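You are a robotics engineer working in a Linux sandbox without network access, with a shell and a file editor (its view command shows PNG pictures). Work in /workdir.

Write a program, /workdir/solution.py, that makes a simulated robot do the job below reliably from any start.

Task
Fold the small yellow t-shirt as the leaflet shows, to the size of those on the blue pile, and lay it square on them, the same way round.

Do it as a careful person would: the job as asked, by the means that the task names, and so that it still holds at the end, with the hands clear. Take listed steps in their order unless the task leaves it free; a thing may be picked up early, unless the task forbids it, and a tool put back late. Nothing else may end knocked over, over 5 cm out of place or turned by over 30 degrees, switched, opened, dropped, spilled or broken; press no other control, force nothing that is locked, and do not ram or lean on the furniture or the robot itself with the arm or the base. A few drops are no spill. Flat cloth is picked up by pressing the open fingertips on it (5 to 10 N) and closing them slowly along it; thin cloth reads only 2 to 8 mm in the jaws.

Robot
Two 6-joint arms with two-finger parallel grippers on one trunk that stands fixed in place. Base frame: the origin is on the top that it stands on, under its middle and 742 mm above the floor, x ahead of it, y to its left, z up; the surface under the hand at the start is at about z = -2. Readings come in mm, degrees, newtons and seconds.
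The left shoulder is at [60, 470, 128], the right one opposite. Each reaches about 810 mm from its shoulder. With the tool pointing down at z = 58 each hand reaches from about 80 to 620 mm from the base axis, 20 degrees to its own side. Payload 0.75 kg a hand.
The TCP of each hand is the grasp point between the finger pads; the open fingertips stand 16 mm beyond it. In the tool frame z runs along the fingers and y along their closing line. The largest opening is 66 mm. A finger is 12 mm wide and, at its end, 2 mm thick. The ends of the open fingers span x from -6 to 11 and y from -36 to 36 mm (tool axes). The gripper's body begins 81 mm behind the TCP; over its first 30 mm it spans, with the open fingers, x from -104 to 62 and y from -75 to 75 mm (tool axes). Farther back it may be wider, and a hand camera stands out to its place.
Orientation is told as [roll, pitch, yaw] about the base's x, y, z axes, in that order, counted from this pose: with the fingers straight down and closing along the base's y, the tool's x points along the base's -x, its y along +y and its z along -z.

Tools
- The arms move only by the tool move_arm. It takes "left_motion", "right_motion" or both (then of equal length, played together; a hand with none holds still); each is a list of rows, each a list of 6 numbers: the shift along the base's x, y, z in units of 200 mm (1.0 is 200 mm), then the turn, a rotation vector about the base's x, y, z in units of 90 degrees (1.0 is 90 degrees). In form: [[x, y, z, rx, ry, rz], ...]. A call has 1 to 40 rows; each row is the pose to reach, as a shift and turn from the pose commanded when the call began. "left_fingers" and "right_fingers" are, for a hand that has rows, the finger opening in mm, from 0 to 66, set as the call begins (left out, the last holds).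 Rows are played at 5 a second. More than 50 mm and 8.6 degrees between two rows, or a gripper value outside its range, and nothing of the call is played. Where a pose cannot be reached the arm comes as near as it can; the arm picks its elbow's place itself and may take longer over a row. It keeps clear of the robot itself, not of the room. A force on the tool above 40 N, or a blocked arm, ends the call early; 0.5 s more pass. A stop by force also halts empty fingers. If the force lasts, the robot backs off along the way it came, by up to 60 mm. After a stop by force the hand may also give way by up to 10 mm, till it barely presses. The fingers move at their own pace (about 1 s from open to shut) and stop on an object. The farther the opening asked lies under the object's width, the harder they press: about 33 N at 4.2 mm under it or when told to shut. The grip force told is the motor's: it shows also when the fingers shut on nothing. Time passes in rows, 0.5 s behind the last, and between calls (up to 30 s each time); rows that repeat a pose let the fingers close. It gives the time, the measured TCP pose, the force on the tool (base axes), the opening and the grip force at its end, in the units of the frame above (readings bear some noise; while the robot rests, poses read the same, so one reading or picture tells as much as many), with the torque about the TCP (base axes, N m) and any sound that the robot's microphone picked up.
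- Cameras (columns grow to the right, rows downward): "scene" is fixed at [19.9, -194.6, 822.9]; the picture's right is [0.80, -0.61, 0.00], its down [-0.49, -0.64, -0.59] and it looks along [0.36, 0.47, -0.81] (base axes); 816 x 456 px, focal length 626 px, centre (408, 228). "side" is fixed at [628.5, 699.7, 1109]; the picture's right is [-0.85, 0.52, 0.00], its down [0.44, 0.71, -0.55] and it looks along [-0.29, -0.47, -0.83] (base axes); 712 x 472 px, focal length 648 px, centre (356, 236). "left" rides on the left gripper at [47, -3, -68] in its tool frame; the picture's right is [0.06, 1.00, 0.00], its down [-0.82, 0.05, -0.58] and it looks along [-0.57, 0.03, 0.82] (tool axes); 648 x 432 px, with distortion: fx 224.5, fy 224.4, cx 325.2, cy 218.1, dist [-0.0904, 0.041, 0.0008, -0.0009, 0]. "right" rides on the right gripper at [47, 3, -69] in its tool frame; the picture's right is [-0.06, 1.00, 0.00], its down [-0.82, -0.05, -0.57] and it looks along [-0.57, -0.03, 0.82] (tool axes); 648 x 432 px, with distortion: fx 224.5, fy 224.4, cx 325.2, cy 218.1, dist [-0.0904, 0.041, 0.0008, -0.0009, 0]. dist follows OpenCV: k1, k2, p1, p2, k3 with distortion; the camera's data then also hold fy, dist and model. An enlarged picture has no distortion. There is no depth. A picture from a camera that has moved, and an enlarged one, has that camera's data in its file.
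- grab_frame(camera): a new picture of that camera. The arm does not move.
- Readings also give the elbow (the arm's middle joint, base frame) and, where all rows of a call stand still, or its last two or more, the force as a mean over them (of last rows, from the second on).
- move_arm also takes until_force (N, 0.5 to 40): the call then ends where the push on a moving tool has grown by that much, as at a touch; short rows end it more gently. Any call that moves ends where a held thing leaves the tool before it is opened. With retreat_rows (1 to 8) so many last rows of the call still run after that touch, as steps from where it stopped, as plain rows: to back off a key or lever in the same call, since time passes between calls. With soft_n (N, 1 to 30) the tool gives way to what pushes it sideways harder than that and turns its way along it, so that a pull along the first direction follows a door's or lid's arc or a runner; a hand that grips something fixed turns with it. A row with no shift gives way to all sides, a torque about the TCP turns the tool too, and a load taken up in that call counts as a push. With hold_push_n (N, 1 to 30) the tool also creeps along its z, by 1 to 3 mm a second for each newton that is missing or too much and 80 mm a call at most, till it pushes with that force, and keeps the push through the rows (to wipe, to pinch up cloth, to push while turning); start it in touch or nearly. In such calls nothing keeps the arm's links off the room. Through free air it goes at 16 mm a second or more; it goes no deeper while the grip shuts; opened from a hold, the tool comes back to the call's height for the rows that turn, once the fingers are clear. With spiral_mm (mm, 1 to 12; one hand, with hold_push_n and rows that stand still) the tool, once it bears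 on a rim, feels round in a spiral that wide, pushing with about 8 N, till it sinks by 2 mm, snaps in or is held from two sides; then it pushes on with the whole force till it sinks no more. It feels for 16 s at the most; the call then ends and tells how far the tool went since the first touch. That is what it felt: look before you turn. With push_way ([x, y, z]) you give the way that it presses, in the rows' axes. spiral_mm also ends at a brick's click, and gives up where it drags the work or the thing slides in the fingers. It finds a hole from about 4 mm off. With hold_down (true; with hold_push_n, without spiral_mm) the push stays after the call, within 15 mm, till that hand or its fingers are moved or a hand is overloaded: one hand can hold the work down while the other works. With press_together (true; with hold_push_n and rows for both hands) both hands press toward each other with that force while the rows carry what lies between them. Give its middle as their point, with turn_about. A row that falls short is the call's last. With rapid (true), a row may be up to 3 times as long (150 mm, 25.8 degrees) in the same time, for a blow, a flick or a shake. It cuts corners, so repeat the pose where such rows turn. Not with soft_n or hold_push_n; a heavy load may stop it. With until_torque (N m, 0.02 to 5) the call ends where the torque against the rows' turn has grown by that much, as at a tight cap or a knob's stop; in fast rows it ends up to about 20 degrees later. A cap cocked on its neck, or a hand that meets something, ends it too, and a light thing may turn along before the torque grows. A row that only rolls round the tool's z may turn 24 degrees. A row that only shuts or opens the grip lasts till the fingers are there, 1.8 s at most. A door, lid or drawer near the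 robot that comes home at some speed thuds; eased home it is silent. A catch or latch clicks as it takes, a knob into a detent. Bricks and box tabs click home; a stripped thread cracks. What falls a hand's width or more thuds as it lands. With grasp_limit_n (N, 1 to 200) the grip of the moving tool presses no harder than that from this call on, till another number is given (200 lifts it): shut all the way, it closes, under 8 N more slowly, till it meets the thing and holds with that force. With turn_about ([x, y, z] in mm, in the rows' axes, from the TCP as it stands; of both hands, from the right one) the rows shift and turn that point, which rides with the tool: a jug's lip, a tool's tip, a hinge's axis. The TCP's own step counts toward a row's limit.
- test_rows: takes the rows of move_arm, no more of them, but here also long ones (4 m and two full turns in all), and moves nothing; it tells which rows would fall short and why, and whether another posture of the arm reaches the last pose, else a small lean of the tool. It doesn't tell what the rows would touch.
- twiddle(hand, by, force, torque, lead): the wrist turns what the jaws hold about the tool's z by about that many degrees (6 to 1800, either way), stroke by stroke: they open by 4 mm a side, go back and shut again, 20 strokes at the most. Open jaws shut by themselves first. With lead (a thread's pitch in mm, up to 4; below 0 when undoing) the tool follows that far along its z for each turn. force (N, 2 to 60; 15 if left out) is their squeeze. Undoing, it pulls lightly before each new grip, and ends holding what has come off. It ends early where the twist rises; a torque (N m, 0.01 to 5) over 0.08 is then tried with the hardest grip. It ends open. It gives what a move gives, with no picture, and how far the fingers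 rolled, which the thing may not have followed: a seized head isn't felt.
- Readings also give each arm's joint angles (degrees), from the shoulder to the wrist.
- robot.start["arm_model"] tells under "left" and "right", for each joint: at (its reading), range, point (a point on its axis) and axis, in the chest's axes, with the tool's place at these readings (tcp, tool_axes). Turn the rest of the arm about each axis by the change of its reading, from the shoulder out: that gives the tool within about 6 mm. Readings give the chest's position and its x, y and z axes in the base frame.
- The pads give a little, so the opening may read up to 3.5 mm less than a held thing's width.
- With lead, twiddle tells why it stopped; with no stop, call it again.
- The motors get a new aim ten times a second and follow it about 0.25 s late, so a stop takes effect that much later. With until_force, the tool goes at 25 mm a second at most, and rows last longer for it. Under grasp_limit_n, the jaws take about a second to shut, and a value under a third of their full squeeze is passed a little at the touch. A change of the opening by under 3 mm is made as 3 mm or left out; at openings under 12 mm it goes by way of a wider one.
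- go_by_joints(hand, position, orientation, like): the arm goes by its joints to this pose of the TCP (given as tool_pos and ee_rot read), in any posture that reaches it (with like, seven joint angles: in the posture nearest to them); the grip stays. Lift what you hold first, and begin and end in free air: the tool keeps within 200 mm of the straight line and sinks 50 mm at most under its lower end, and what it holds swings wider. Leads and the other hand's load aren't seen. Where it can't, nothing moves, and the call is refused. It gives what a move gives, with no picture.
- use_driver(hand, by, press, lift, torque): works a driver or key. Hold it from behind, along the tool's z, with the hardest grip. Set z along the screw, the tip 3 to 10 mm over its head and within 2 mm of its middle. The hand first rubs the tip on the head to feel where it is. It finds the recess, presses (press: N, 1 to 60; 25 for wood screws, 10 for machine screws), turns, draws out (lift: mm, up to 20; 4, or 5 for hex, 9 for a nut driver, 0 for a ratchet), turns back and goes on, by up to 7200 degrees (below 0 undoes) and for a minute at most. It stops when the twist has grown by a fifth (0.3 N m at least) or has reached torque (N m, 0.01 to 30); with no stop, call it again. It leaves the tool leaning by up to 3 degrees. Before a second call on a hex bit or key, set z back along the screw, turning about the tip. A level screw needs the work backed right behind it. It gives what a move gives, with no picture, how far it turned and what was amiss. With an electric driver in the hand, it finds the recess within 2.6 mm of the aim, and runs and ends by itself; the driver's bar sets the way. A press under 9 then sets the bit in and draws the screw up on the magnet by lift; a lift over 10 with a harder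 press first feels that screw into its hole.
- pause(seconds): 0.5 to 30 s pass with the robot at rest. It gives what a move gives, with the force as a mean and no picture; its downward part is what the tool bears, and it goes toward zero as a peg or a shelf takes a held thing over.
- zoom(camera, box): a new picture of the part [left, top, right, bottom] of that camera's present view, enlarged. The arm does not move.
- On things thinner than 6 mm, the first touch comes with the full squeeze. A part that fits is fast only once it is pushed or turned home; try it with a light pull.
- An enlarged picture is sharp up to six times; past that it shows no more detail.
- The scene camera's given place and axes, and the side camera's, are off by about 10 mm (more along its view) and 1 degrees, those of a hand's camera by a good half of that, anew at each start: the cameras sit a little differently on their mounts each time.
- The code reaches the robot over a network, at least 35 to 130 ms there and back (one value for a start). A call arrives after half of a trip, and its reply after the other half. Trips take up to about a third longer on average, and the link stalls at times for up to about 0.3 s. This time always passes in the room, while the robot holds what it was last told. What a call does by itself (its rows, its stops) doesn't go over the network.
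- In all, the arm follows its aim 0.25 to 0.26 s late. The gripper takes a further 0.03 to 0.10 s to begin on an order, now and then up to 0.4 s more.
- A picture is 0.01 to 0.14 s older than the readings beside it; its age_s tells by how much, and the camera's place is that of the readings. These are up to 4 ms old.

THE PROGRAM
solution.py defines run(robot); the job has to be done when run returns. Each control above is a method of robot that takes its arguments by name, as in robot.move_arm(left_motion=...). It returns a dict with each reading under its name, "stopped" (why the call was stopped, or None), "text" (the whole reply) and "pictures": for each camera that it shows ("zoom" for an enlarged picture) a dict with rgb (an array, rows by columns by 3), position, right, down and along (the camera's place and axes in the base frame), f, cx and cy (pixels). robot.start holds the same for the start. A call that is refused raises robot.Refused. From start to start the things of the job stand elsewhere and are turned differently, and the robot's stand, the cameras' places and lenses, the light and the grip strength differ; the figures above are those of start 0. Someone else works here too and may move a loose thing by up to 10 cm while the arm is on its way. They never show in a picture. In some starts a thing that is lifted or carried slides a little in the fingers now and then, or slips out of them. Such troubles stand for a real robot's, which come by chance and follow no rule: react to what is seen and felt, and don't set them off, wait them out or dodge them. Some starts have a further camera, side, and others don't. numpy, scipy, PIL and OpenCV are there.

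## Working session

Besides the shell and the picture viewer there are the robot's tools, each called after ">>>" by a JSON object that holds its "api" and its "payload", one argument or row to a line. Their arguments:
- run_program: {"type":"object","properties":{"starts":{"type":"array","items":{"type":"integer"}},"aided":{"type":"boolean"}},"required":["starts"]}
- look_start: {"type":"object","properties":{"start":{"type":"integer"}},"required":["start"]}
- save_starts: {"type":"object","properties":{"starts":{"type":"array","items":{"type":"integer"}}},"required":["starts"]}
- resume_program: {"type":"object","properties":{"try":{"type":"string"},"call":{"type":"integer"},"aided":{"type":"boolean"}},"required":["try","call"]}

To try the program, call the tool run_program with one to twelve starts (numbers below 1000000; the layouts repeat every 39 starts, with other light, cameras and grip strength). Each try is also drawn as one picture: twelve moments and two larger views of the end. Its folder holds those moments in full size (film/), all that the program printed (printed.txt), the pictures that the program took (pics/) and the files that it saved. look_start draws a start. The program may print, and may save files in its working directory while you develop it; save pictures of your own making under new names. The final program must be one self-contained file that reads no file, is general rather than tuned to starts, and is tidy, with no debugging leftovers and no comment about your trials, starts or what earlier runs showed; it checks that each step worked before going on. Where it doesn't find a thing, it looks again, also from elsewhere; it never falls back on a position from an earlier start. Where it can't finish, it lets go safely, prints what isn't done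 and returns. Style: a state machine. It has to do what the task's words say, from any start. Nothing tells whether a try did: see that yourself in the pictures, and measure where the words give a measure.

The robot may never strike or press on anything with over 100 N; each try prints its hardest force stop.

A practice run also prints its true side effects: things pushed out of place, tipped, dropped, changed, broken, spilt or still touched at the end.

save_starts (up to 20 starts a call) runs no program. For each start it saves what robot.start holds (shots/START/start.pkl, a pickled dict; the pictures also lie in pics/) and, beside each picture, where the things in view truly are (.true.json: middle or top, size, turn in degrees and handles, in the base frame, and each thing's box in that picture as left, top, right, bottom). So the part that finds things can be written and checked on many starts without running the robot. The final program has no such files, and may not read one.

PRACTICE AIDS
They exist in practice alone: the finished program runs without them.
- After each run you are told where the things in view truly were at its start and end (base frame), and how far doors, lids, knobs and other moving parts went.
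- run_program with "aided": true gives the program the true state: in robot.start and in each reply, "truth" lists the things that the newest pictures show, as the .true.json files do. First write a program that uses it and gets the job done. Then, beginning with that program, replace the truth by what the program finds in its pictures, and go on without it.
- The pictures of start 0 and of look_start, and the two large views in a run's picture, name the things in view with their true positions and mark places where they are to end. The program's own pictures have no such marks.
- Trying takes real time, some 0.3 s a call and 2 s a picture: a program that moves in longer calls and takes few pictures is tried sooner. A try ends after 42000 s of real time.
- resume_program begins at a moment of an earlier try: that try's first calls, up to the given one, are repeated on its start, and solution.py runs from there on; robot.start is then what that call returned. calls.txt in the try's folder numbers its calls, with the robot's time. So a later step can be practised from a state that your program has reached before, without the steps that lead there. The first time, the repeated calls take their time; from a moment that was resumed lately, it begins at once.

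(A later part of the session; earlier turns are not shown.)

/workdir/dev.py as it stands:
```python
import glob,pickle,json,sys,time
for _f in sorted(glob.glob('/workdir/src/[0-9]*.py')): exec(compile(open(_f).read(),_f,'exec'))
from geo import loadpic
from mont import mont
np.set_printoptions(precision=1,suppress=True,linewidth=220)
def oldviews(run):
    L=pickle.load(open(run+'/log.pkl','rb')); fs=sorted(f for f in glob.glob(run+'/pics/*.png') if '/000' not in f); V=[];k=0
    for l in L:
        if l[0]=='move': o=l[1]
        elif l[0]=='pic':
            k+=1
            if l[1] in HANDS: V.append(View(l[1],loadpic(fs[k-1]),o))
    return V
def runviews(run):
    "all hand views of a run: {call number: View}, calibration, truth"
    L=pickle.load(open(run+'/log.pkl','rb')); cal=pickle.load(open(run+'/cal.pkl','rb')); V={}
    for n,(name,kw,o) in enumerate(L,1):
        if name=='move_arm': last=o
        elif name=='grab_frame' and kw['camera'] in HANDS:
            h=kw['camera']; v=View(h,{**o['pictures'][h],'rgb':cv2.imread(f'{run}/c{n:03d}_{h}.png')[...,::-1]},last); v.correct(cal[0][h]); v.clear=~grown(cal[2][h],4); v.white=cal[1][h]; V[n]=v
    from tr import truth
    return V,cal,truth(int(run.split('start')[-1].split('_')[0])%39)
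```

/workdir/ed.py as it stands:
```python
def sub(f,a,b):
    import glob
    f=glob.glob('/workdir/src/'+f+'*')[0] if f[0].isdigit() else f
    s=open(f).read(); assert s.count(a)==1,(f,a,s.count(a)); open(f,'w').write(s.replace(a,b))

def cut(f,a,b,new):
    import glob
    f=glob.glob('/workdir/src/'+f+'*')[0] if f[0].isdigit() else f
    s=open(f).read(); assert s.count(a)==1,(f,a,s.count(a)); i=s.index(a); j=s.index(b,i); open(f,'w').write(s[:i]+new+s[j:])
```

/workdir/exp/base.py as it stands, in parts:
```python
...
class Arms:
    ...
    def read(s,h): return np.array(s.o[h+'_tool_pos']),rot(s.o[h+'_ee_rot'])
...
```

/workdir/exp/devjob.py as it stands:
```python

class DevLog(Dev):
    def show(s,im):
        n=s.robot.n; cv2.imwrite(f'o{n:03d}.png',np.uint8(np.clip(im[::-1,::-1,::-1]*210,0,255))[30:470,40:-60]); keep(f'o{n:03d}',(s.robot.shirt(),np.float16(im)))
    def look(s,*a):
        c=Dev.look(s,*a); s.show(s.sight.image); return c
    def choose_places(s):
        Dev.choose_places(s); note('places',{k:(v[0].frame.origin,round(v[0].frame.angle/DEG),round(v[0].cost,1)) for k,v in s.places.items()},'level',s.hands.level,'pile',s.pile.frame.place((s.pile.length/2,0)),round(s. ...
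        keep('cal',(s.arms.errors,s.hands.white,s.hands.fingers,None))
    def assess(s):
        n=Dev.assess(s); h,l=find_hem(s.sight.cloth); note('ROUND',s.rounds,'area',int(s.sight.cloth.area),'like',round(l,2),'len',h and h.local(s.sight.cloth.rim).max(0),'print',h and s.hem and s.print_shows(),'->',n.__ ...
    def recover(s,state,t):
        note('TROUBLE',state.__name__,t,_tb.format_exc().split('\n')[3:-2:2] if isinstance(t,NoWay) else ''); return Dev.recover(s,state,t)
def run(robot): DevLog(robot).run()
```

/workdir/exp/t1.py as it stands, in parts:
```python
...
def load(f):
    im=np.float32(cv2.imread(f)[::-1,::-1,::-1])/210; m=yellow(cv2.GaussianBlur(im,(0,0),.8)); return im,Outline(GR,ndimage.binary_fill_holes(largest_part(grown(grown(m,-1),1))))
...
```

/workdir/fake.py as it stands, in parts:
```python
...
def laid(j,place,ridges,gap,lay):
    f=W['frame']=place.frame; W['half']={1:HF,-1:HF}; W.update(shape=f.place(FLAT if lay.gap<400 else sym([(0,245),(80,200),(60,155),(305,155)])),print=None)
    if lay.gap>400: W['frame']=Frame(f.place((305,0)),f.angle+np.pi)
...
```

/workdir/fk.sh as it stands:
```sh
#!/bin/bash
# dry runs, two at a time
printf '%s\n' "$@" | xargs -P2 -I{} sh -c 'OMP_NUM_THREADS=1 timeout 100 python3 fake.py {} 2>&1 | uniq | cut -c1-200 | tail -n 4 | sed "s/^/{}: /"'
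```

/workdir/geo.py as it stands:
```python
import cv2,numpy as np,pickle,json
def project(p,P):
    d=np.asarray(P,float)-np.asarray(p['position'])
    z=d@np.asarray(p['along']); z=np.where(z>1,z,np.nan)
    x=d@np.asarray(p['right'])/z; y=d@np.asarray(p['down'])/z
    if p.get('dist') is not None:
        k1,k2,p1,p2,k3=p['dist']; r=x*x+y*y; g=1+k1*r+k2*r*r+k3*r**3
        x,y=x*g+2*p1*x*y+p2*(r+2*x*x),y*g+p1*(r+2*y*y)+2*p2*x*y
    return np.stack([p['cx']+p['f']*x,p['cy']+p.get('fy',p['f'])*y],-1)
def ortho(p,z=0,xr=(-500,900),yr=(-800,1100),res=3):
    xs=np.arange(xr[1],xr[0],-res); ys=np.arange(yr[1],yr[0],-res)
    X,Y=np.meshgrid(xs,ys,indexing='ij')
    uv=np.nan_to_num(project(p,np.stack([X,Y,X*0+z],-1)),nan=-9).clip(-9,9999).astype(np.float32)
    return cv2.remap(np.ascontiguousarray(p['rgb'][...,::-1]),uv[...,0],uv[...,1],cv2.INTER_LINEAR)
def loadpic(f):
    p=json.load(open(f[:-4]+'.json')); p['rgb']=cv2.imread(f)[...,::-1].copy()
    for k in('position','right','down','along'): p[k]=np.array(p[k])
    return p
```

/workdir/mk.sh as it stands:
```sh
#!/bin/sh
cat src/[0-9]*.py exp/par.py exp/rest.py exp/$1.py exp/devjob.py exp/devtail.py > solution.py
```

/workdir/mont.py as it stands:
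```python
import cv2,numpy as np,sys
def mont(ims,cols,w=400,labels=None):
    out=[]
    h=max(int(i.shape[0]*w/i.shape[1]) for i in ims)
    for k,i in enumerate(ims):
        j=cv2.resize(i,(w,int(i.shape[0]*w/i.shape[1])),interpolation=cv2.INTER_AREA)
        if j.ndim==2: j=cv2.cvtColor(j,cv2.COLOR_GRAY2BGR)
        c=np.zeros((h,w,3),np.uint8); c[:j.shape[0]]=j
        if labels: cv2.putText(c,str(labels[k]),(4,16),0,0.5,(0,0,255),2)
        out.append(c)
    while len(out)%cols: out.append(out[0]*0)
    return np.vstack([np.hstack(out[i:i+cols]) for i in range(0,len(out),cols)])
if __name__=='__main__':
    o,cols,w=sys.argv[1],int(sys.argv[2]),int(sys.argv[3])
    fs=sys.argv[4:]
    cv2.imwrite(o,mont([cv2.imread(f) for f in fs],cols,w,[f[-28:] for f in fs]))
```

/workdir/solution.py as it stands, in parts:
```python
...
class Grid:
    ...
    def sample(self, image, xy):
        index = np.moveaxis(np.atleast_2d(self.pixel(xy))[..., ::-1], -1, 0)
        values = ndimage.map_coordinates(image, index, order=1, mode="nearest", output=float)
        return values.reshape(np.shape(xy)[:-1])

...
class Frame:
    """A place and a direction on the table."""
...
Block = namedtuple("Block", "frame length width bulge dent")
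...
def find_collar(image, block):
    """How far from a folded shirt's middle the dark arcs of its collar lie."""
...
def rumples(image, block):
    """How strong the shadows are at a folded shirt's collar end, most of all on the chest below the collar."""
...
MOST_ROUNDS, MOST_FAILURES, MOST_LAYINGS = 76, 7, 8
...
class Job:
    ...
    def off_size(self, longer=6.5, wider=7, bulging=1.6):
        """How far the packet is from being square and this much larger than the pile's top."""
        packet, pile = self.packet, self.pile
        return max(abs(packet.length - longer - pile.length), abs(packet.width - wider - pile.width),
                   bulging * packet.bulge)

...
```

```bash
cd /workdir && python3 /tmp/setc.py
```

```text
1 18 032/1779/247 (np.int64(88), np.int64(-10), np.float64(0.33), array([-32, -10,  56,  54])) -8
2 8 028/1630/268 (np.int64(74), np.int64(8), np.float64(0.6), array([-8,  8, 66, 50])) 17
2 23 041/624131/287 (np.int64(37), np.int64(-4), np.float64(0.37), array([14, -4, 51, 54])) 11
3 6 028/1632/201 (np.int64(61), np.int64(12), np.float64(0.57), array([ 0, 12, 61, 50])) 7
3 32 032/1721/248 (np.int64(96), np.int64(-8), np.float64(0.37), array([-30,  -8,  66,  54])) 6
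4 3 028/1615/235 (np.int64(58), np.int64(6), np.float64(0.45), array([-2,  6, 56, 58])) 10
4 9 032/1723/291 (np.int64(72), np.int64(8), np.float64(0.48), array([-6,  8, 66, 50])) 16
4 12 028/1634/224 (np.int64(70), np.int64(-14), np.float64(0.43), array([ -4, -14,  66,  50])) -11
4 13 032/1783/239 (np.int64(78), np.int64(-10), np.float64(0.32), array([-12, -10,  66,  58])) 4
4 13 033/1818/261 (np.int64(78), np.int64(-6), np.float64(0.44), array([-22,  -6,  56,  50])) 6
5 9 033/1822/199 (np.int64(65), np.int64(6), np.float64(0.5), array([-14,   6,  51,  50])) 16
5 39 032/1726/266 (np.int64(96), np.int64(-6), np.float64(0.43), array([-30,  -6,  66,  50])) -4
6 11 027/1585/223 (np.int64(83), np.int64(4), np.float64(0.33), array([-32,   4,  51,  54])) 13
6 15 027/1592/300 (np.int64(75), np.int64(14), np.float64(0.71), array([-24,  14,  51,  50])) 17
6 16 027/1569/223 (np.int64(73), np.int64(8), np.float64(0.3), array([-22,   8,  51,  58])) 20
6 16 028/1635/205 (np.int64(61), np.int64(6), np.float64(0.43), array([-10,   6,  51,  50])) 11
7 22 026/1521/627 (np.int64(73), np.int64(4), np.float64(0.42), array([-12,   4,  61,  50])) 8
7 22 026/1550/483 (np.int64(74), np.int64(-14), np.float64(0.42), array([ -8, -14,  66,  50])) -6
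8 1 033/1810/275 (np.int64(64), np.int64(12), np.float64(0.53), array([-8, 12, 56, 50])) 9
8 5 041/426606/674 (np.int64(66), np.int64(-4), np.float64(0.46), array([-10,  -4,  56,  50])) 7
8 9 032/1745/209 (np.int64(67), np.int64(-8), np.float64(0.49), array([-6, -8, 61, 50])) -14
8 10 041/277864/249 (np.int64(64), np.int64(-6), np.float64(0.62), array([-8, -6, 56, 50])) -6
8 10 041/648101/234 (np.int64(85), np.int64(-6), np.float64(0.47), array([-34,  -6,  51,  54])) -7
8 11 031/1715/189 (np.int64(63), np.int64(6), np.float64(0.52), array([-12,   6,  51,  50])) 15
8 16 041/50534/768 (np.int64(70), np.int64(-8), np.float64(0.54), array([-14,  -8,  56,  50])) -12
9 6 026/1548/247 (np.int64(72), np.int64(-4), np.float64(0.51), array([-6, -4, 66, 50])) 3
9 9 027/1597/172 (np.int64(67), np.int64(8), np.float64(0.41), array([-16,   8,  51,  50])) 8
10 11 026/1523/388 (np.int64(78), np.int64(-4), np.float64(0.43), array([-22,  -4,  56,  50])) 10
10 12 031/1680/244 (np.int64(70), np.int64(0), np.float64(0.38), array([-4,  0, 66, 50])) 4
10 14 028/1604/200 (np.int64(74), np.int64(-8), np.float64(0.64), array([-8, -8, 66, 50])) -13
10 14 041/594756/227 (np.int64(70), np.int64(-8), np.float64(0.62), array([-4, -8, 66, 50])) -5
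10 18 032/1744/255 (np.int64(68), np.int64(-6), np.float64(0.59), array([-2, -6, 66, 50])) -2
10 32 041/364347/243 (np.int64(83), np.int64(0), np.float64(0.6), array([-32,   0,  51,  54])) 1
11 7 027/1567/507 (np.int64(71), np.int64(18), np.float64(0.62), array([-10,  18,  61,  50])) 18
11 9 041/144264/262 (np.int64(45), np.int64(18), np.float64(0.35), array([ 6, 18, 51, 62])) 16
11 12 041/324445/496 (np.int64(66), np.int64(-6), np.float64(0.41), array([ 0, -6, 66, 50])) 4
11 17 026/1524/213 (np.int64(68), np.int64(2), np.float64(0.41), array([-2,  2, 66, 54])) 2
11 37 033/1804/186 (np.int64(87), np.int64(10), np.float64(0.59), array([-26,  10,  61,  50])) 25
12 11 028/1627/444 (np.int64(92), np.int64(-8), np.float64(0.29), array([-26,  -8,  66,  50])) 1
12 20 031/1678/185 (np.int64(68), np.int64(12), np.float64(0.41), array([-12,  12,  56,  50])) 14
12 22 041/482140/418 (np.int64(73), np.int64(-20), np.float64(0.31), array([-22, -20,  51,  50])) -16
12 29 026/1552/471 (np.int64(98), np.int64(-16), np.float64(0.35), array([-32, -16,  66,  50])) -10
13 18 026/1529/208 (np.int64(69), np.int64(6), np.float64(0.51), array([-8,  6, 61, 50])) 4
13 18 031/1692/221 (np.int64(67), np.int64(-4), np.float64(0.47), array([-6, -4, 61, 50])) 12
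13 26 027/1574/245 (np.int64(68), np.int64(-10), np.float64(0.38), array([-12, -10,  56,  50])) 6
15 15 041/679957/679 (np.int64(76), np.int64(-2), np.float64(0.35), array([-10,  -2,  66,  50])) 3
15 28 033/1795/204 (np.int64(76), np.int64(-22), np.float64(0.37), array([-20, -22,  56,  50])) -5
15 32 041/396318/836 (np.int64(90), np.int64(0), np.float64(0.48), array([-34,   0,  56,  54])) -1
27 54 028/1618/360 (np.int64(93), np.int64(14), np.float64(0.22), array([-32,  14,  61,  54])) -17
```

View /workdir/v/a.png

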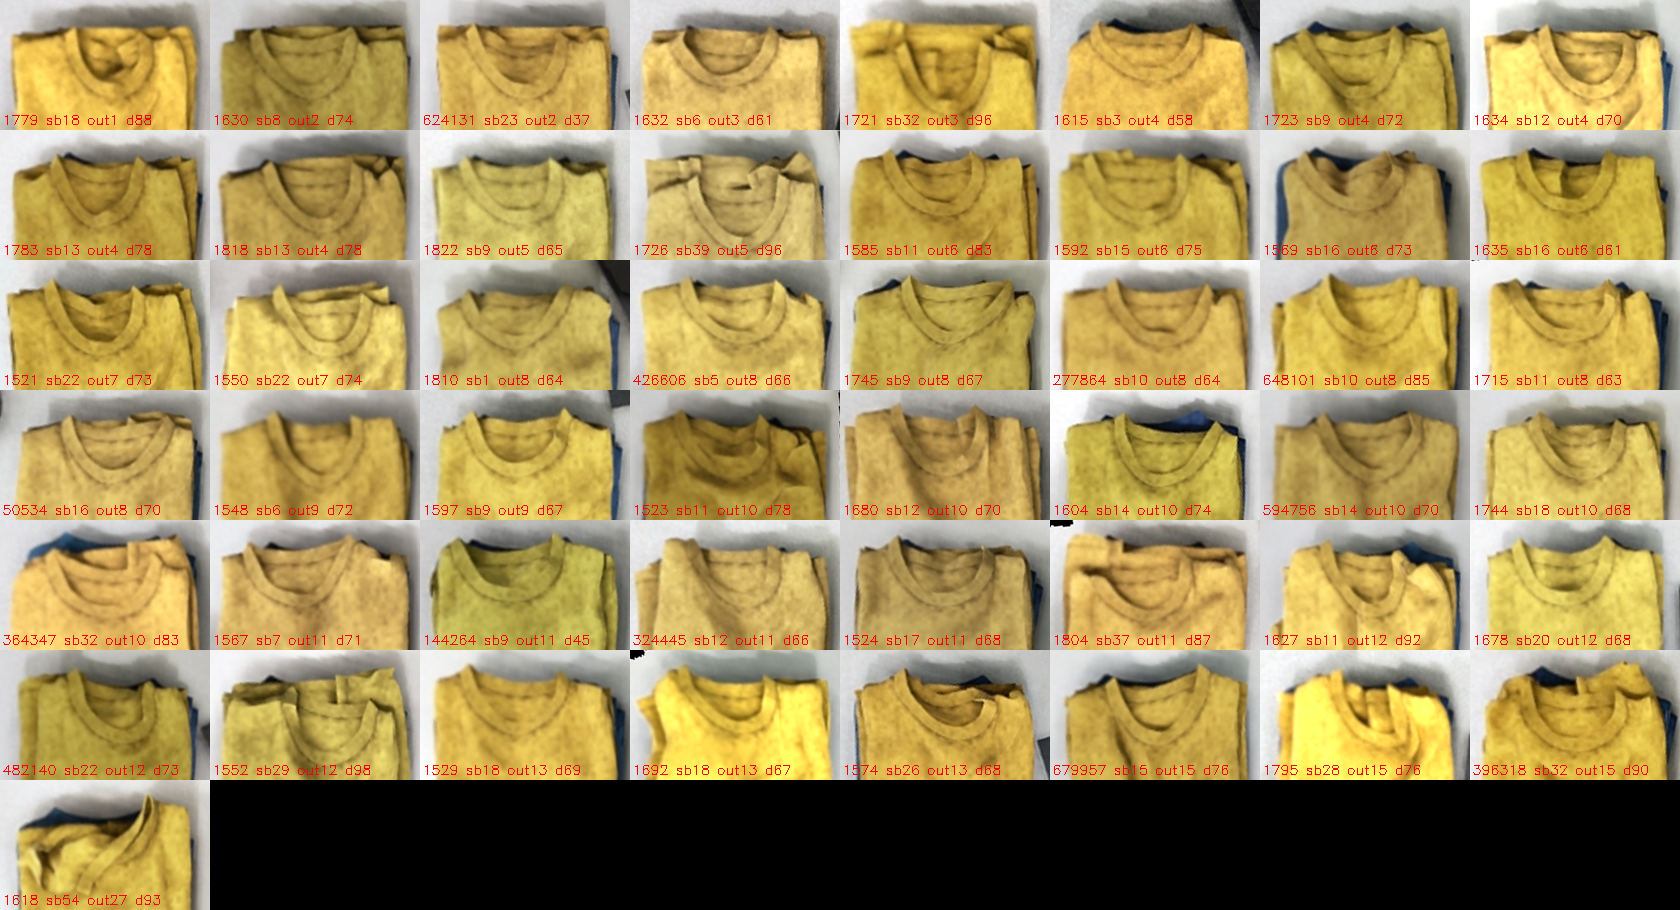

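```bash
cd /workdir && cat > /tmp/e.py <<'EOF'
from ed import sub
sub('65','''    """How far from a folded shirt's middle the dark arcs of its collar lie."""''','''    """How far the dark arcs of a folded shirt's collar lie from its middle, and how far in from its end they reach."""''')
sub('65','range(-14, 15, 2), range(-44, 45, 2), range(36, 57, 5), range(42, 59, 4)','range(-34, 15, 2), range(-44, 45, 2), range(51, 67, 5), range(46, 63, 4)')
sub('65','''                         for band in (0, 11)], (0, 2))
    return tried[plainness.argmax(), 1]''','''                         for band in (0, 13)], (0, 2))
    past_end, aside, radius, _ = tried[plainness.argmax()]
    return abs(aside), radius - past_end''')
sub('80','''        rumpled, collar = rumples(self.sight.image, packet), find_collar(self.sight.image, packet)
''','''        rumpled = rumples(self.sight.image, packet)
''')
sub('80','''        if self.off_size() > 25 or abs(collar) > 20 + self.rounds / 10 or rumpled > 0.155 + self.rounds / 2000:
            return self.take_off
''','''        if self.off_size() > 25 or rumpled > 0.155 + self.rounds / 2000:
            return self.take_off
        collar_aside, collar_depth = find_collar(self.sight.image, packet)
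        if collar_aside > 20 + self.rounds / 10 or collar_depth > 82 + 24 * self.lenience():
            return self.take_off
''')
sub('80','''.max() + 1) > 10 + self.rounds / 15:''','''.max() + 1) > most:''')
sub('80','''        self.undone = "a part of the shirt sticks out"
''','''        self.undone, most = "a part of the shirt sticks out", 10 + 5 * self.lenience()
''')
sub('80','''    # ------------------------------------------------------------ getting to know the table
''','''    def lenience(self):
        """Grows from 0 to 1 as the rounds that are left for folding anew run out."""
        return (self.rounds / MOST_ROUNDS) ** 2

    # ------------------------------------------------------------ getting to know the table
''')
EOF
PYTHONPATH=. python3 /tmp/e.py && diff -r src src_041; cat dev.py | head -20
cat > /tmp/t.py <<'EOF'
exec(open('/workdir/dev.py').read())
import time
R=pickle.load(open('/tmp/laid.pkl','rb'))
from collections import Counter
print(Counter(r['next'] for r in R))
for r in R:
    if r['next'] not in('finish','check_edges'): continue
    pk=Block(Frame(*r['pk'][:2]),*r['pk'][2:]); im=np.float32(r['im']); t=time.time()
    a,d=find_collar(im,pk)
    print(r['id'],int(a),int(d),'true',round(r['neck'][1]),round(pk.length-r['neck'][0]),'%.2fs'%(time.time()-t),'REJ'*int(a>20.5 or d>82.2))
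EOF
cat src/[0-9]*.py > solution.py; python3 /tmp/t.py
```

```text
diff -r src/65_room.py src_041/65_room.py
107c107
<     """How far the dark arcs of a folded shirt's collar lie from its middle, and how far in from its end they reach."""
---
>     """How far from a folded shirt's middle the dark arcs of its collar lie."""
111c111
<     tried = np.array(list(itertools.product(range(-34, 15, 2), range(-44, 45, 2), range(51, 67, 5), range(46, 63, 4))))
---
>     tried = np.array(list(itertools.product(range(-14, 15, 2), range(-44, 45, 2), range(36, 57, 5), range(42, 59, 4))))
115,117c115,116
<                          for band in (0, 13)], (0, 2))
<     past_end, aside, radius, _ = tried[plainness.argmax()]
<     return abs(aside), radius - past_end
---
>                          for band in (0, 11)], (0, 2))
>     return tried[plainness.argmax(), 1]
diff -r src/80_job.py src_041/80_job.py
91,94d90
<     def lenience(self):
<         """Grows from 0 to 1 as the rounds that are left for folding anew run out."""
<         return (self.rounds / MOST_ROUNDS) ** 2
< 
781c777
<         rumpled = rumples(self.sight.image, packet)
---
>         rumpled, collar = rumples(self.sight.image, packet), find_collar(self.sight.image, packet)
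784,787c780
<         if self.off_size() > 25 or rumpled > 0.155 + self.rounds / 2000:
<             return self.take_off
<         collar_aside, collar_depth = find_collar(self.sight.image, packet)
<         if collar_aside > 20 + self.rounds / 10 or collar_depth > 82 + 24 * self.lenience():
---
>         if self.off_size() > 25 or abs(collar) > 20 + self.rounds / 10 or rumpled > 0.155 + self.rounds / 2000:
801c794
<         self.undone, most = "a part of the shirt sticks out", 10 + 5 * self.lenience()
---
>         self.undone = "a part of the shirt sticks out"
806c799
<             if max(sticking_out(whole), ndimage.median_filter(shared - from_afar, 7).max() + 1) > most:
---
>             if max(sticking_out(whole), ndimage.median_filter(shared - from_afar, 7).max() + 1) > 10 + self.rounds / 15:
import glob,pickle,json,sys,time
for _f in sorted(glob.glob('/workdir/src/[0-9]*.py')): exec(compile(open(_f).read(),_f,'exec'))
from geo import loadpic
from mont import mont
np.set_printoptions(precision=1,suppress=True,linewidth=220)
def oldviews(run):
    L=pickle.load(open(run+'/log.pkl','rb')); fs=sorted(f for f in glob.glob(run+'/pics/*.png') if '/000' not in f); V=[];k=0
    for l in L:
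        if l[0]=='move': o=l[1]
        elif l[0]=='pic':
            k+=1
            if l[1] in HANDS: V.append(View(l[1],loadpic(fs[k-1]),o))
    return V
def runviews(run):
    "all hand views of a run: {call number: View}, calibration, truth"
    L=pickle.load(open(run+'/log.pkl','rb')); cal=pickle.load(open(run+'/cal.pkl','rb')); V={}
    for n,(name,kw,o) in enumerate(L,1):
        if name=='move_arm': last=o
        elif name=='grab_frame' and kw['camera'] in HANDS:
            h=kw['camera']; v=View(h,{**o['pictures'][h],'rgb':cv2.imread(f'{run}/c{n:03d}_{h}.png')[...,::-1]},last); v.correct(cal[0][h]); v.clear=~grown(cal[2][h],4); v.white=cal[1][h]; V[n]=v
Counter({'square_up': 52, 'finish': 33, 'take_off': 25, 'check_edges': 16})
026/1521/627 4 73 true 8 22 0.06s 
026/1523/388 6 70 true 10 11 0.05s 
026/1524/213 2 68 true 2 17 0.05s 
026/1529/208 6 69 true 4 18 0.05s 
026/1548/247 4 74 true 3 6 0.05s 
026/1550/483 14 74 true -6 22 0.05s 
026/1552/471 14 98 true -10 29 0.05s REJ
027/1567/507 18 71 true 18 7 0.05s 
027/1569/223 8 61 true 20 16 0.05s 
027/1574/245 10 69 true 6 26 0.05s 
027/1585/223 2 49 true 13 11 0.05s 
027/1592/300 14 75 true 17 15 0.05s 
027/1597/172 8 67 true 8 9 0.05s 
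028/1604/200 8 73 true -13 14 0.05s 
028/1615/235 6 58 true 10 3 0.05s 
028/1618/360 10 68 true -17 54 0.05s 
028/1627/444 14 77 true 1 11 0.05s 
028/1630/268 6 75 true 17 8 0.05s 
028/1632/201 12 61 true 7 6 0.05s 
028/1634/224 18 72 true -11 12 0.05s 
028/1635/205 6 61 true 11 16 0.05s 
031/1678/185 12 68 true 14 20 0.06s 
031/1680/244 2 71 true 4 12 0.05s 
031/1692/221 4 67 true 12 18 0.05s 
031/1715/189 6 63 true 15 11 0.05s 
032/1721/248 2 94 true 6 32 0.05s REJ
032/1723/291 8 73 true 16 9 0.05s 
032/1726/266 6 98 true -4 39 0.05s REJ
032/1744/255 6 68 true -2 18 0.05s 
032/1745/209 6 67 true -14 9 0.05s 
032/1779/247 8 74 true -8 18 0.05s 
032/1783/239 4 72 true 4 13 0.05s 
033/1795/204 22 76 true -5 28 0.05s REJ
033/1804/186 8 88 true 25 37 0.05s REJ
033/1810/275 12 64 true 9 1 0.05s 
033/1818/261 6 78 true 6 13 0.05s 
033/1822/199 6 65 true 16 9 0.05s 
041/144264/262 18 45 true 16 9 0.05s 
041/396318/836 0 90 true -1 32 0.05s REJ
041/679957/679 2 78 true 3 15 0.05s 
041/624131/287 4 37 true 11 23 0.05s 
041/594756/227 8 70 true -5 14 0.05s 
041/324445/496 6 66 true 4 12 0.05s 
041/277864/249 6 64 true -6 10 0.05s 
041/50534/768 8 71 true -12 16 0.05s 
041/482140/418 6 83 true -16 22 0.06s REJ
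041/426606/674 4 66 true 7 5 0.05s 
041/648101/234 6 85 true -7 10 0.05s REJ
041/364347/243 0 83 true 1 32 0.05s REJ
```

```bash
cd /workdir && cat > /tmp/t.py <<'EOF'
exec(open('/workdir/dev.py').read())
new=find_collar
ns={}
exec(open('/workdir/final_041.py').read(),ns)
R=pickle.load(open('/tmp/laid.pkl','rb'))
E=[]
for r in R:
    pk=Block(Frame(*r['pk'][:2]),*r['pk'][2:]); im=np.float32(r['im'])
    a,d=new(im,pk); o=abs(ns['find_collar'](im,pk)); t=abs(r['neck'][1]); ru=rumples(im,pk)
    E.append((a-t,o-t))
    if max(a,o,t)>20 or d>82 or r['id'].startswith('028/1618'): print(r['id'],r['next'],'new',int(a),int(d),'old',o,'true',round(t),round(pk.length-r['neck'][0]),'rumple %.3f'%ru)
E=np.array(E); print(np.median(abs(E),0),E.std(0))
EOF
python3 /tmp/t.py
```

```text
026/1530/367 take_off new 42 83 old 42 true 50 25 rumple 0.229
026/1530/508 take_off new 30 66 old 36 true 40 7 rumple 0.185
026/1552/458 square_up new 12 90 old 0 true 9 25 rumple 0.167
026/1552/471 finish new 14 98 old 6 true 10 29 rumple 0.165
026/1555/350 take_off new 24 79 old 38 true 27 23 rumple 0.120
027/1574/228 square_up new 10 84 old 0 true 8 28 rumple 0.151
027/1588/469 take_off new 12 66 old 22 true 20 12 rumple 0.112
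027/1594/174 take_off new 32 63 old 32 true 35 12 rumple 0.103
027/1595/234 take_off new 6 70 old 40 true 15 12 rumple 0.116
028/1614/202 square_up new 16 65 old 18 true 24 57 rumple 0.134
028/1614/216 take_off new 24 68 old 24 true 24 47 rumple 0.164
028/1614/686 take_off new 30 81 old 30 true 8 51 rumple 0.222
028/1618/163 square_up new 8 68 old 8 true 1 6 rumple 0.117
028/1618/175 square_up new 10 68 old 8 true 0 10 rumple 0.115
028/1618/190 take_off new 12 70 old 10 true 1 11 rumple 0.109
028/1618/360 finish new 10 68 old 10 true 17 54 rumple 0.198
028/1630/253 square_up new 10 68 old 18 true 20 6 rumple 0.097
031/1680/216 square_up new 2 83 old 6 true 1 10 rumple 0.136
031/1690/162 take_off new 14 67 old 24 true 1 10 rumple 0.126
031/1699/226 take_off new 22 69 old 24 true 15 20 rumple 0.103
031/1708/230 take_off new 34 67 old 36 true 28 4 rumple 0.138
032/1721/236 square_up new 0 88 old 8 true 6 30 rumple 0.130
032/1721/248 check_edges new 2 94 old 6 true 6 32 rumple 0.141
032/1726/250 square_up new 4 88 old 0 true 1 35 rumple 0.114
032/1726/266 check_edges new 6 98 old 4 true 4 39 rumple 0.142
032/1740/238 square_up new 14 59 old 12 true 24 0 rumple 0.091
032/1740/255 take_off new 14 57 old 14 true 26 -1 rumple 0.089
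032/1747/256 take_off new 22 96 old 4 true 4 21 rumple 0.155
033/1795/204 check_edges new 22 76 old 2 true 5 28 rumple 0.141
033/1804/186 check_edges new 8 88 old 16 true 25 37 rumple 0.152
033/1806/208 take_off new 34 67 old 26 true 29 14 rumple 0.147
041/396318/836 finish new 0 90 old 4 true 1 32 rumple 0.116
041/482140/418 finish new 6 83 old 8 true 16 22 rumple 0.098
041/648101/234 finish new 6 85 old 4 true 7 10 rumple 0.130
041/364347/243 finish new 0 83 old 4 true 1 32 rumple 0.141
[4.2 4.3] [6.8 7.1]
```

```bash
cd /workdir && (./mk.sh e16; timeout 500 ./fk.sh 1 2 2>&1 | grep -i -A8 "traceback" | head -30); cat src/[0-9]*.py > solution.py && python3 -c "import ast;ast.parse(open('solution.py').read())" && (python3 -m pyflakes solution.py 2>/dev/null | head); cp solution.py final_042.py; rm -rf src_042; cp -r src src_042; grep -n "open(\|pickle\|truth\|imwrite" solution.py; python3 -c "
import random;print([random.randrange(300,20000)*39+l for l in random.sample(range(39),12)])"; cat ver2.py
```

```text
[535689, 282200, 713254, 305494, 326287, 243658, 397023, 321720, 43183, 712655, 371752, 592996]
exec(open('/workdir/clean.py').read())
run=sys.argv[1]; exec(open(f'end{run}.py').read()); ims=[]; ends=[]
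for s,(B,own,neck) in END.items():
    d=f'runs/{run}_start{s}'; V,b=cleanviews(run,s); top=B[2]+10.5; ks=list(V)
    single=[k for k in ks if k-1 not in V and k+1 not in V]; v=V[single[-3]]
    F=Frame(B[:2],(B[3]+90)*DEG); true=Block(Frame(F.place((-229/2,0)),F.angle),229,189,0,0)
    for k in single[-4::-1]:
        try: pile=find_pile([V[k]],top,true)
        except Trouble: pile=None
        if pile and pile.dent<15 and not is_yellow(V[k].colours(MAP,top)[0])[MAP.fill(corners_of(pile))].mean()>.1: break
    pile=with_rim(pile_under(v,pile,top)); z=top+20
    cl=Outline(MAP,convex(Job.shirt_in(_J,[v],z)[0])); im=mosaic([v],MAP,z); pk=fit_block(cl,pile.frame.angle)
    off=pile.frame.local(corners_of(pk))-pile.frame.local(corners_of(pile)); u,w=F.local(cl.rim).T
    print(s,single[-3:],b and b['size'][:2],'shirt %dx%d bulge %d'%(pk.length,pk.width,pk.bulge),'turn %d'%(wrap(pk.frame.angle-F.angle)/DEG),'corner off(seen) %d'%abs(off).max(),'edges vs true',np.int_([u.min()+114.5,u.max()-114.5,w.min()+94.5,w.max()-94.5]),'neck',np.int_([*F.local(neck),neck[2]-top]),'own',np.int_(np.c_[F.local(own),np.array(own)[:,2]-top]).tolist(),'rumple %.3f'%rumples(im,pk))
    uu,vv=np.meshgrid(np.arange(150,-150,-.72),np.arange(135,-135,-.72),indexing='ij'); P=pile.frame.place(np.stack([uu+pile.length/2,vv],-1))
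    c=cv2.remap(v.rgb,np.float32(v.project(at_height(P,z))),None,cv2.INTER_CUBIC)[...,::-1].copy()
    cv2.rectangle(c,(int((135-pile.width/2)/.72),int((150-pile.length/2)/.72)),(int((135+pile.width/2)/.72),int((150+pile.length/2)/.72)),(0,0,255),1)
    cv2.putText(c,str(s),(3,16),0,.6,(0,0,255),2); ims.append(c)
    im=cv2.imread(sorted(glob.glob(d+'/film/*.png'))[-1]); h0,w0=cv2.imread(d+'/pics/000_scene.png').shape[:2]; k=min(im.shape[1]/w0,im.shape[0]/h0); p=json.load(open(d+'/pics/000_scene.json'))
    l=(np.array(B[:3])+[0,0,15]-p['position'])@np.column_stack([p[k] for k in('right','down','along')]); cx,cy=k*l[:2]/l[2]*p['f']+[im.shape[1]/2,im.shape[0]/2]; r=k*165*p['f']/l[2]
    c=cv2.warpAffine(im,np.array([[200/r,0,200-cx*200/r],[0,200/r,180-cy*200/r]]),(400,360),flags=cv2.INTER_CUBIC); cv2.putText(c,str(s),(3,16),0,.6,(0,0,255),2); ends.append(c)
for nm,I in (('a',ims),('b',ends)):
    while len(I)%4: I.append(I[0]*0)
    cv2.imwrite(f'v/{nm}{run}.png',np.vstack([np.hstack(I[i:i+4]) for i in range(0,len(I),4)]))
```

>>> {"api": "run_program", "payload": {
  "starts": [535689,282200,713254,305494,326287,243658,397023,321720,43183,712655,371752,592996]
}}

```text
start 535689: the simulator could not run this start; take another

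start 282200: the program ran to its end; ended at 323 s after 232 calls; force stops 0; side effects: none; picture: runs/043_start282200/film.png
truly, at the start (base frame, mm): small yellow t-shirt middle [245.0, 14.0, 16.0], its own corners (two of the hem, then the upper outer ends) [[191.0, 3.0, -3.0], [251.0, 19.0, -4.0], [263.0, -54.0, -5.0], [230.0, 136.0, -4.0]], the middle of its top edge [298.0, 37.0, -4.0], 22% lying open; folded blue t-shirt middle [221.0, -237.0, 25.0], turned -114.0 degrees; folded blue t-shirt middle [216.0, -242.0, 4.0], turned -116.0 degrees; leaflet middle [569.0, -35.0, 127.0], turned -80.0 degrees
truly, at the end (base frame, mm): small yellow t-shirt middle [216.0, -238.0, 48.0], its own corners (two of the hem, then the upper outer ends) [[330.0, -246.0, 52.0], [307.0, -302.0, 53.0], [249.0, -213.0, 51.0], [238.0, -230.0, 43.0]], the middle of its top edge [298.0, -278.0, 42.0], 25% lying open; folded blue t-shirt middle [222.0, -238.0, 25.0], turned -114.0 degrees; folded blue t-shirt middle [216.0, -242.0, 4.0], turned -116.0 degrees
The shirt lies folded on the pile.

start 713254: the simulator could not run this start; take another

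start 305494: the program ran to its end; ended at 361 s after 259 calls; force stops 0; side effects: none; picture: runs/043_start305494/film.png
truly, at the start (base frame, mm): small yellow t-shirt middle [195.0, 42.0, 14.0], its own corners (two of the hem, then the upper outer ends) [[152.0, 7.0, -5.0], [197.0, 49.0, -6.0], [242.0, -10.0, -6.0], [124.0, 143.0, -6.0]], the middle of its top edge [230.0, 88.0, -6.0], 22% lying open; leaflet middle [447.0, 73.0, 125.0], turned -103.0 degrees; folded blue t-shirt middle [89.0, -189.0, 24.0], turned -77.0 degrees; folded blue t-shirt middle [92.0, -193.0, 3.0], turned -79.0 degrees
truly, at the end (base frame, mm): small yellow t-shirt middle [68.0, -197.0, 48.0], its own corners (two of the hem, then the upper outer ends) [[151.0, -129.0, 42.0], [182.0, -210.0, 41.0], [78.0, -153.0, 63.0], [79.0, -153.0, 52.0]], the middle of its top edge [179.0, -180.0, 37.0], 26% lying open; folded blue t-shirt middle [89.0, -189.0, 24.0], turned -77.0 degrees; folded blue t-shirt middle [92.0, -193.0, 3.0], turned -79.0 degrees; leaflet middle [453.0, 78.0, 125.0], turned -102.0 degrees
The shirt lies folded on the pile.

start 326287: the simulator could not run this start; take another

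start 243658: the simulator could not run this start; take another

start 397023: the program ran to its end; ended at 517 s after 370 calls; force stops 0; side effects: none; picture: runs/043_start397023/film.png
truly, at the start (base frame, mm): small yellow t-shirt middle [255.0, 102.0, 18.0], its own corners (two of the hem, then the upper outer ends) [[204.0, 79.0, -1.0], [259.0, 108.0, -2.0], [288.0, 40.0, -3.0], [211.0, 217.0, -3.0]], the middle of its top edge [301.0, 137.0, -2.0], 22% lying open; folded blue t-shirt middle [317.0, -132.0, 27.0], turned -76.0 degrees; folded blue t-shirt middle [319.0, -136.0, 6.0], turned -79.0 degrees; leaflet middle [554.0, 215.0, 129.0], turned -97.0 degrees
truly, at the end (base frame, mm): small yellow t-shirt middle [304.0, -133.0, 50.0], its own corners (two of the hem, then the upper outer ends) [[400.0, -78.0, 50.0], [421.0, -153.0, 49.0], [348.0, -151.0, 46.0], [270.0, -73.0, 50.0]], the middle of its top edge [399.0, -134.0, 43.0], 28% lying open; leaflet middle [554.0, 212.0, 129.0], turned -97.0 degrees; folded blue t-shirt middle [318.0, -133.0, 27.0], turned -77.0 degrees; folded blue t-shirt middle [320.0, -136.0, 6.0], turned -79.0 degrees
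The shirt lies folded on the pile.

start 321720: the program ran to its end; ended at 329 s after 241 calls; force stops 0; side effects: none; picture: runs/043_start321720/film.png
truly, at the start (base frame, mm): small yellow t-shirt middle [87.0, -149.0, 13.0], its own corners (two of the hem, then the upper outer ends) [[140.0, -133.0, -5.0], [82.0, -154.0, -7.0], [63.0, -83.0, -7.0], [115.0, -269.0, -7.0]], the middle of its top edge [37.0, -178.0, -7.0], 22% lying open; folded blue t-shirt middle [193.0, 184.0, 23.0], turned 114.0 degrees; folded blue t-shirt middle [191.0, 193.0, 2.0], turned 111.0 degrees
truly, at the end (base frame, mm): small yellow t-shirt middle [204.0, 198.0, 48.0], its own corners (two of the hem, then the upper outer ends) [[141.0, 95.0, 42.0], [105.0, 173.0, 45.0], [213.0, 148.0, 60.0], [175.0, 234.0, 44.0]], the middle of its top edge [125.0, 152.0, 45.0], 24% lying open; folded blue t-shirt middle [193.0, 184.0, 23.0], turned 114.0 degrees; folded blue t-shirt middle [191.0, 193.0, 2.0], turned 111.0 degrees
The shirt lies folded on the pile.

start 43183: the simulator could not run this start; take another

start 712655: the program ran to its end; ended at 350 s after 245 calls; force stops 0; side effects: none; picture: runs/043_start712655/film.png
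truly, at the start (base frame, mm): small yellow t-shirt middle [208.0, 214.0, 18.0], its own corners (two of the hem, then the upper outer ends) [[154.0, 201.0, 0.0], [213.0, 219.0, -2.0], [228.0, 147.0, -2.0], [188.0, 335.0, -2.0]], the middle of its top edge [260.0, 239.0, -2.0], 22% lying open; folded blue t-shirt middle [280.0, -120.0, 28.0], turned -74.0 degrees; folded blue t-shirt middle [283.0, -122.0, 7.0], turned -77.0 degrees; leaflet middle [617.0, 196.0, 129.0], turned -97.0 degrees
truly, at the end (base frame, mm): small yellow t-shirt middle [266.0, -116.0, 51.0], its own corners (two of the hem, then the upper outer ends) [[355.0, -80.0, 47.0], [378.0, -123.0, 48.0], [283.0, -74.0, 64.0], [275.0, -60.0, 48.0]], the middle of its top edge [359.0, -80.0, 50.0], 24% lying open; folded blue t-shirt middle [280.0, -120.0, 28.0], turned -74.0 degrees; folded blue t-shirt middle [283.0, -122.0, 7.0], turned -77.0 degrees; leaflet middle [617.0, 196.0, 129.0], turned -97.0 degrees
The shirt lies folded on the pile.

start 371752: the program ran to its end; ended at 380 s after 249 calls; force stops 0; side effects: none; picture: runs/043_start371752/film.png
truly, at the start (base frame, mm): small yellow t-shirt middle [246.0, 32.0, 15.0], its own corners (two of the hem, then the upper outer ends) [[191.0, 19.0, -4.0], [251.0, 37.0, -5.0], [265.0, -36.0, -6.0], [226.0, 153.0, -5.0]], the middle of its top edge [298.0, 57.0, -5.0], 22% lying open; leaflet middle [492.0, 9.0, 126.0], turned -102.0 degrees; folded blue t-shirt middle [123.0, -211.0, 24.0], turned -83.0 degrees; folded blue t-shirt middle [125.0, -213.0, 3.0], turned -85.0 degrees
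truly, at the end (base frame, mm): small yellow t-shirt middle [106.0, -212.0, 47.0], its own corners (two of the hem, then the upper outer ends) [[194.0, -147.0, 44.0], [213.0, -241.0, 43.0], [111.0, -176.0, 54.0], [110.0, -193.0, 39.0]], the middle of its top edge [203.0, -196.0, 43.0], 27% lying open; folded blue t-shirt middle [123.0, -211.0, 24.0], turned -83.0 degrees; folded blue t-shirt middle [125.0, -213.0, 3.0], turned -85.0 degrees
The shirt lies folded on the pile.

start 592996: the program ran to its end; ended at 359 s after 242 calls; force stops 0; side effects: none; picture: runs/043_start592996/film.png
truly, at the start (base frame, mm): small yellow t-shirt middle [271.0, 56.0, 17.0], its own corners (two of the hem, then the upper outer ends) [[223.0, 28.0, -2.0], [275.0, 63.0, -4.0], [311.0, -2.0, -4.0], [215.0, 166.0, -4.0]], the middle of its top edge [313.0, 96.0, -3.0], 22% lying open; leaflet middle [564.0, -31.0, 127.0], turned -97.0 degrees; folded blue t-shirt middle [107.0, -246.0, 26.0], turned -86.0 degrees; folded blue t-shirt middle [106.0, -257.0, 5.0], turned -89.0 degrees
truly, at the end (base frame, mm): small yellow t-shirt middle [95.0, -248.0, 49.0], its own corners (two of the hem, then the upper outer ends) [[186.0, -147.0, 36.0], [185.0, -270.0, 50.0], [93.0, -236.0, 45.0], [109.0, -270.0, 41.0]], the middle of its top edge [194.0, -233.0, 38.0], 27% lying open; folded blue t-shirt middle [107.0, -246.0, 26.0], turned -86.0 degrees; folded blue t-shirt middle [106.0, -257.0, 5.0], turned -89.0 degrees
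The shirt lies folded on the pile.
```

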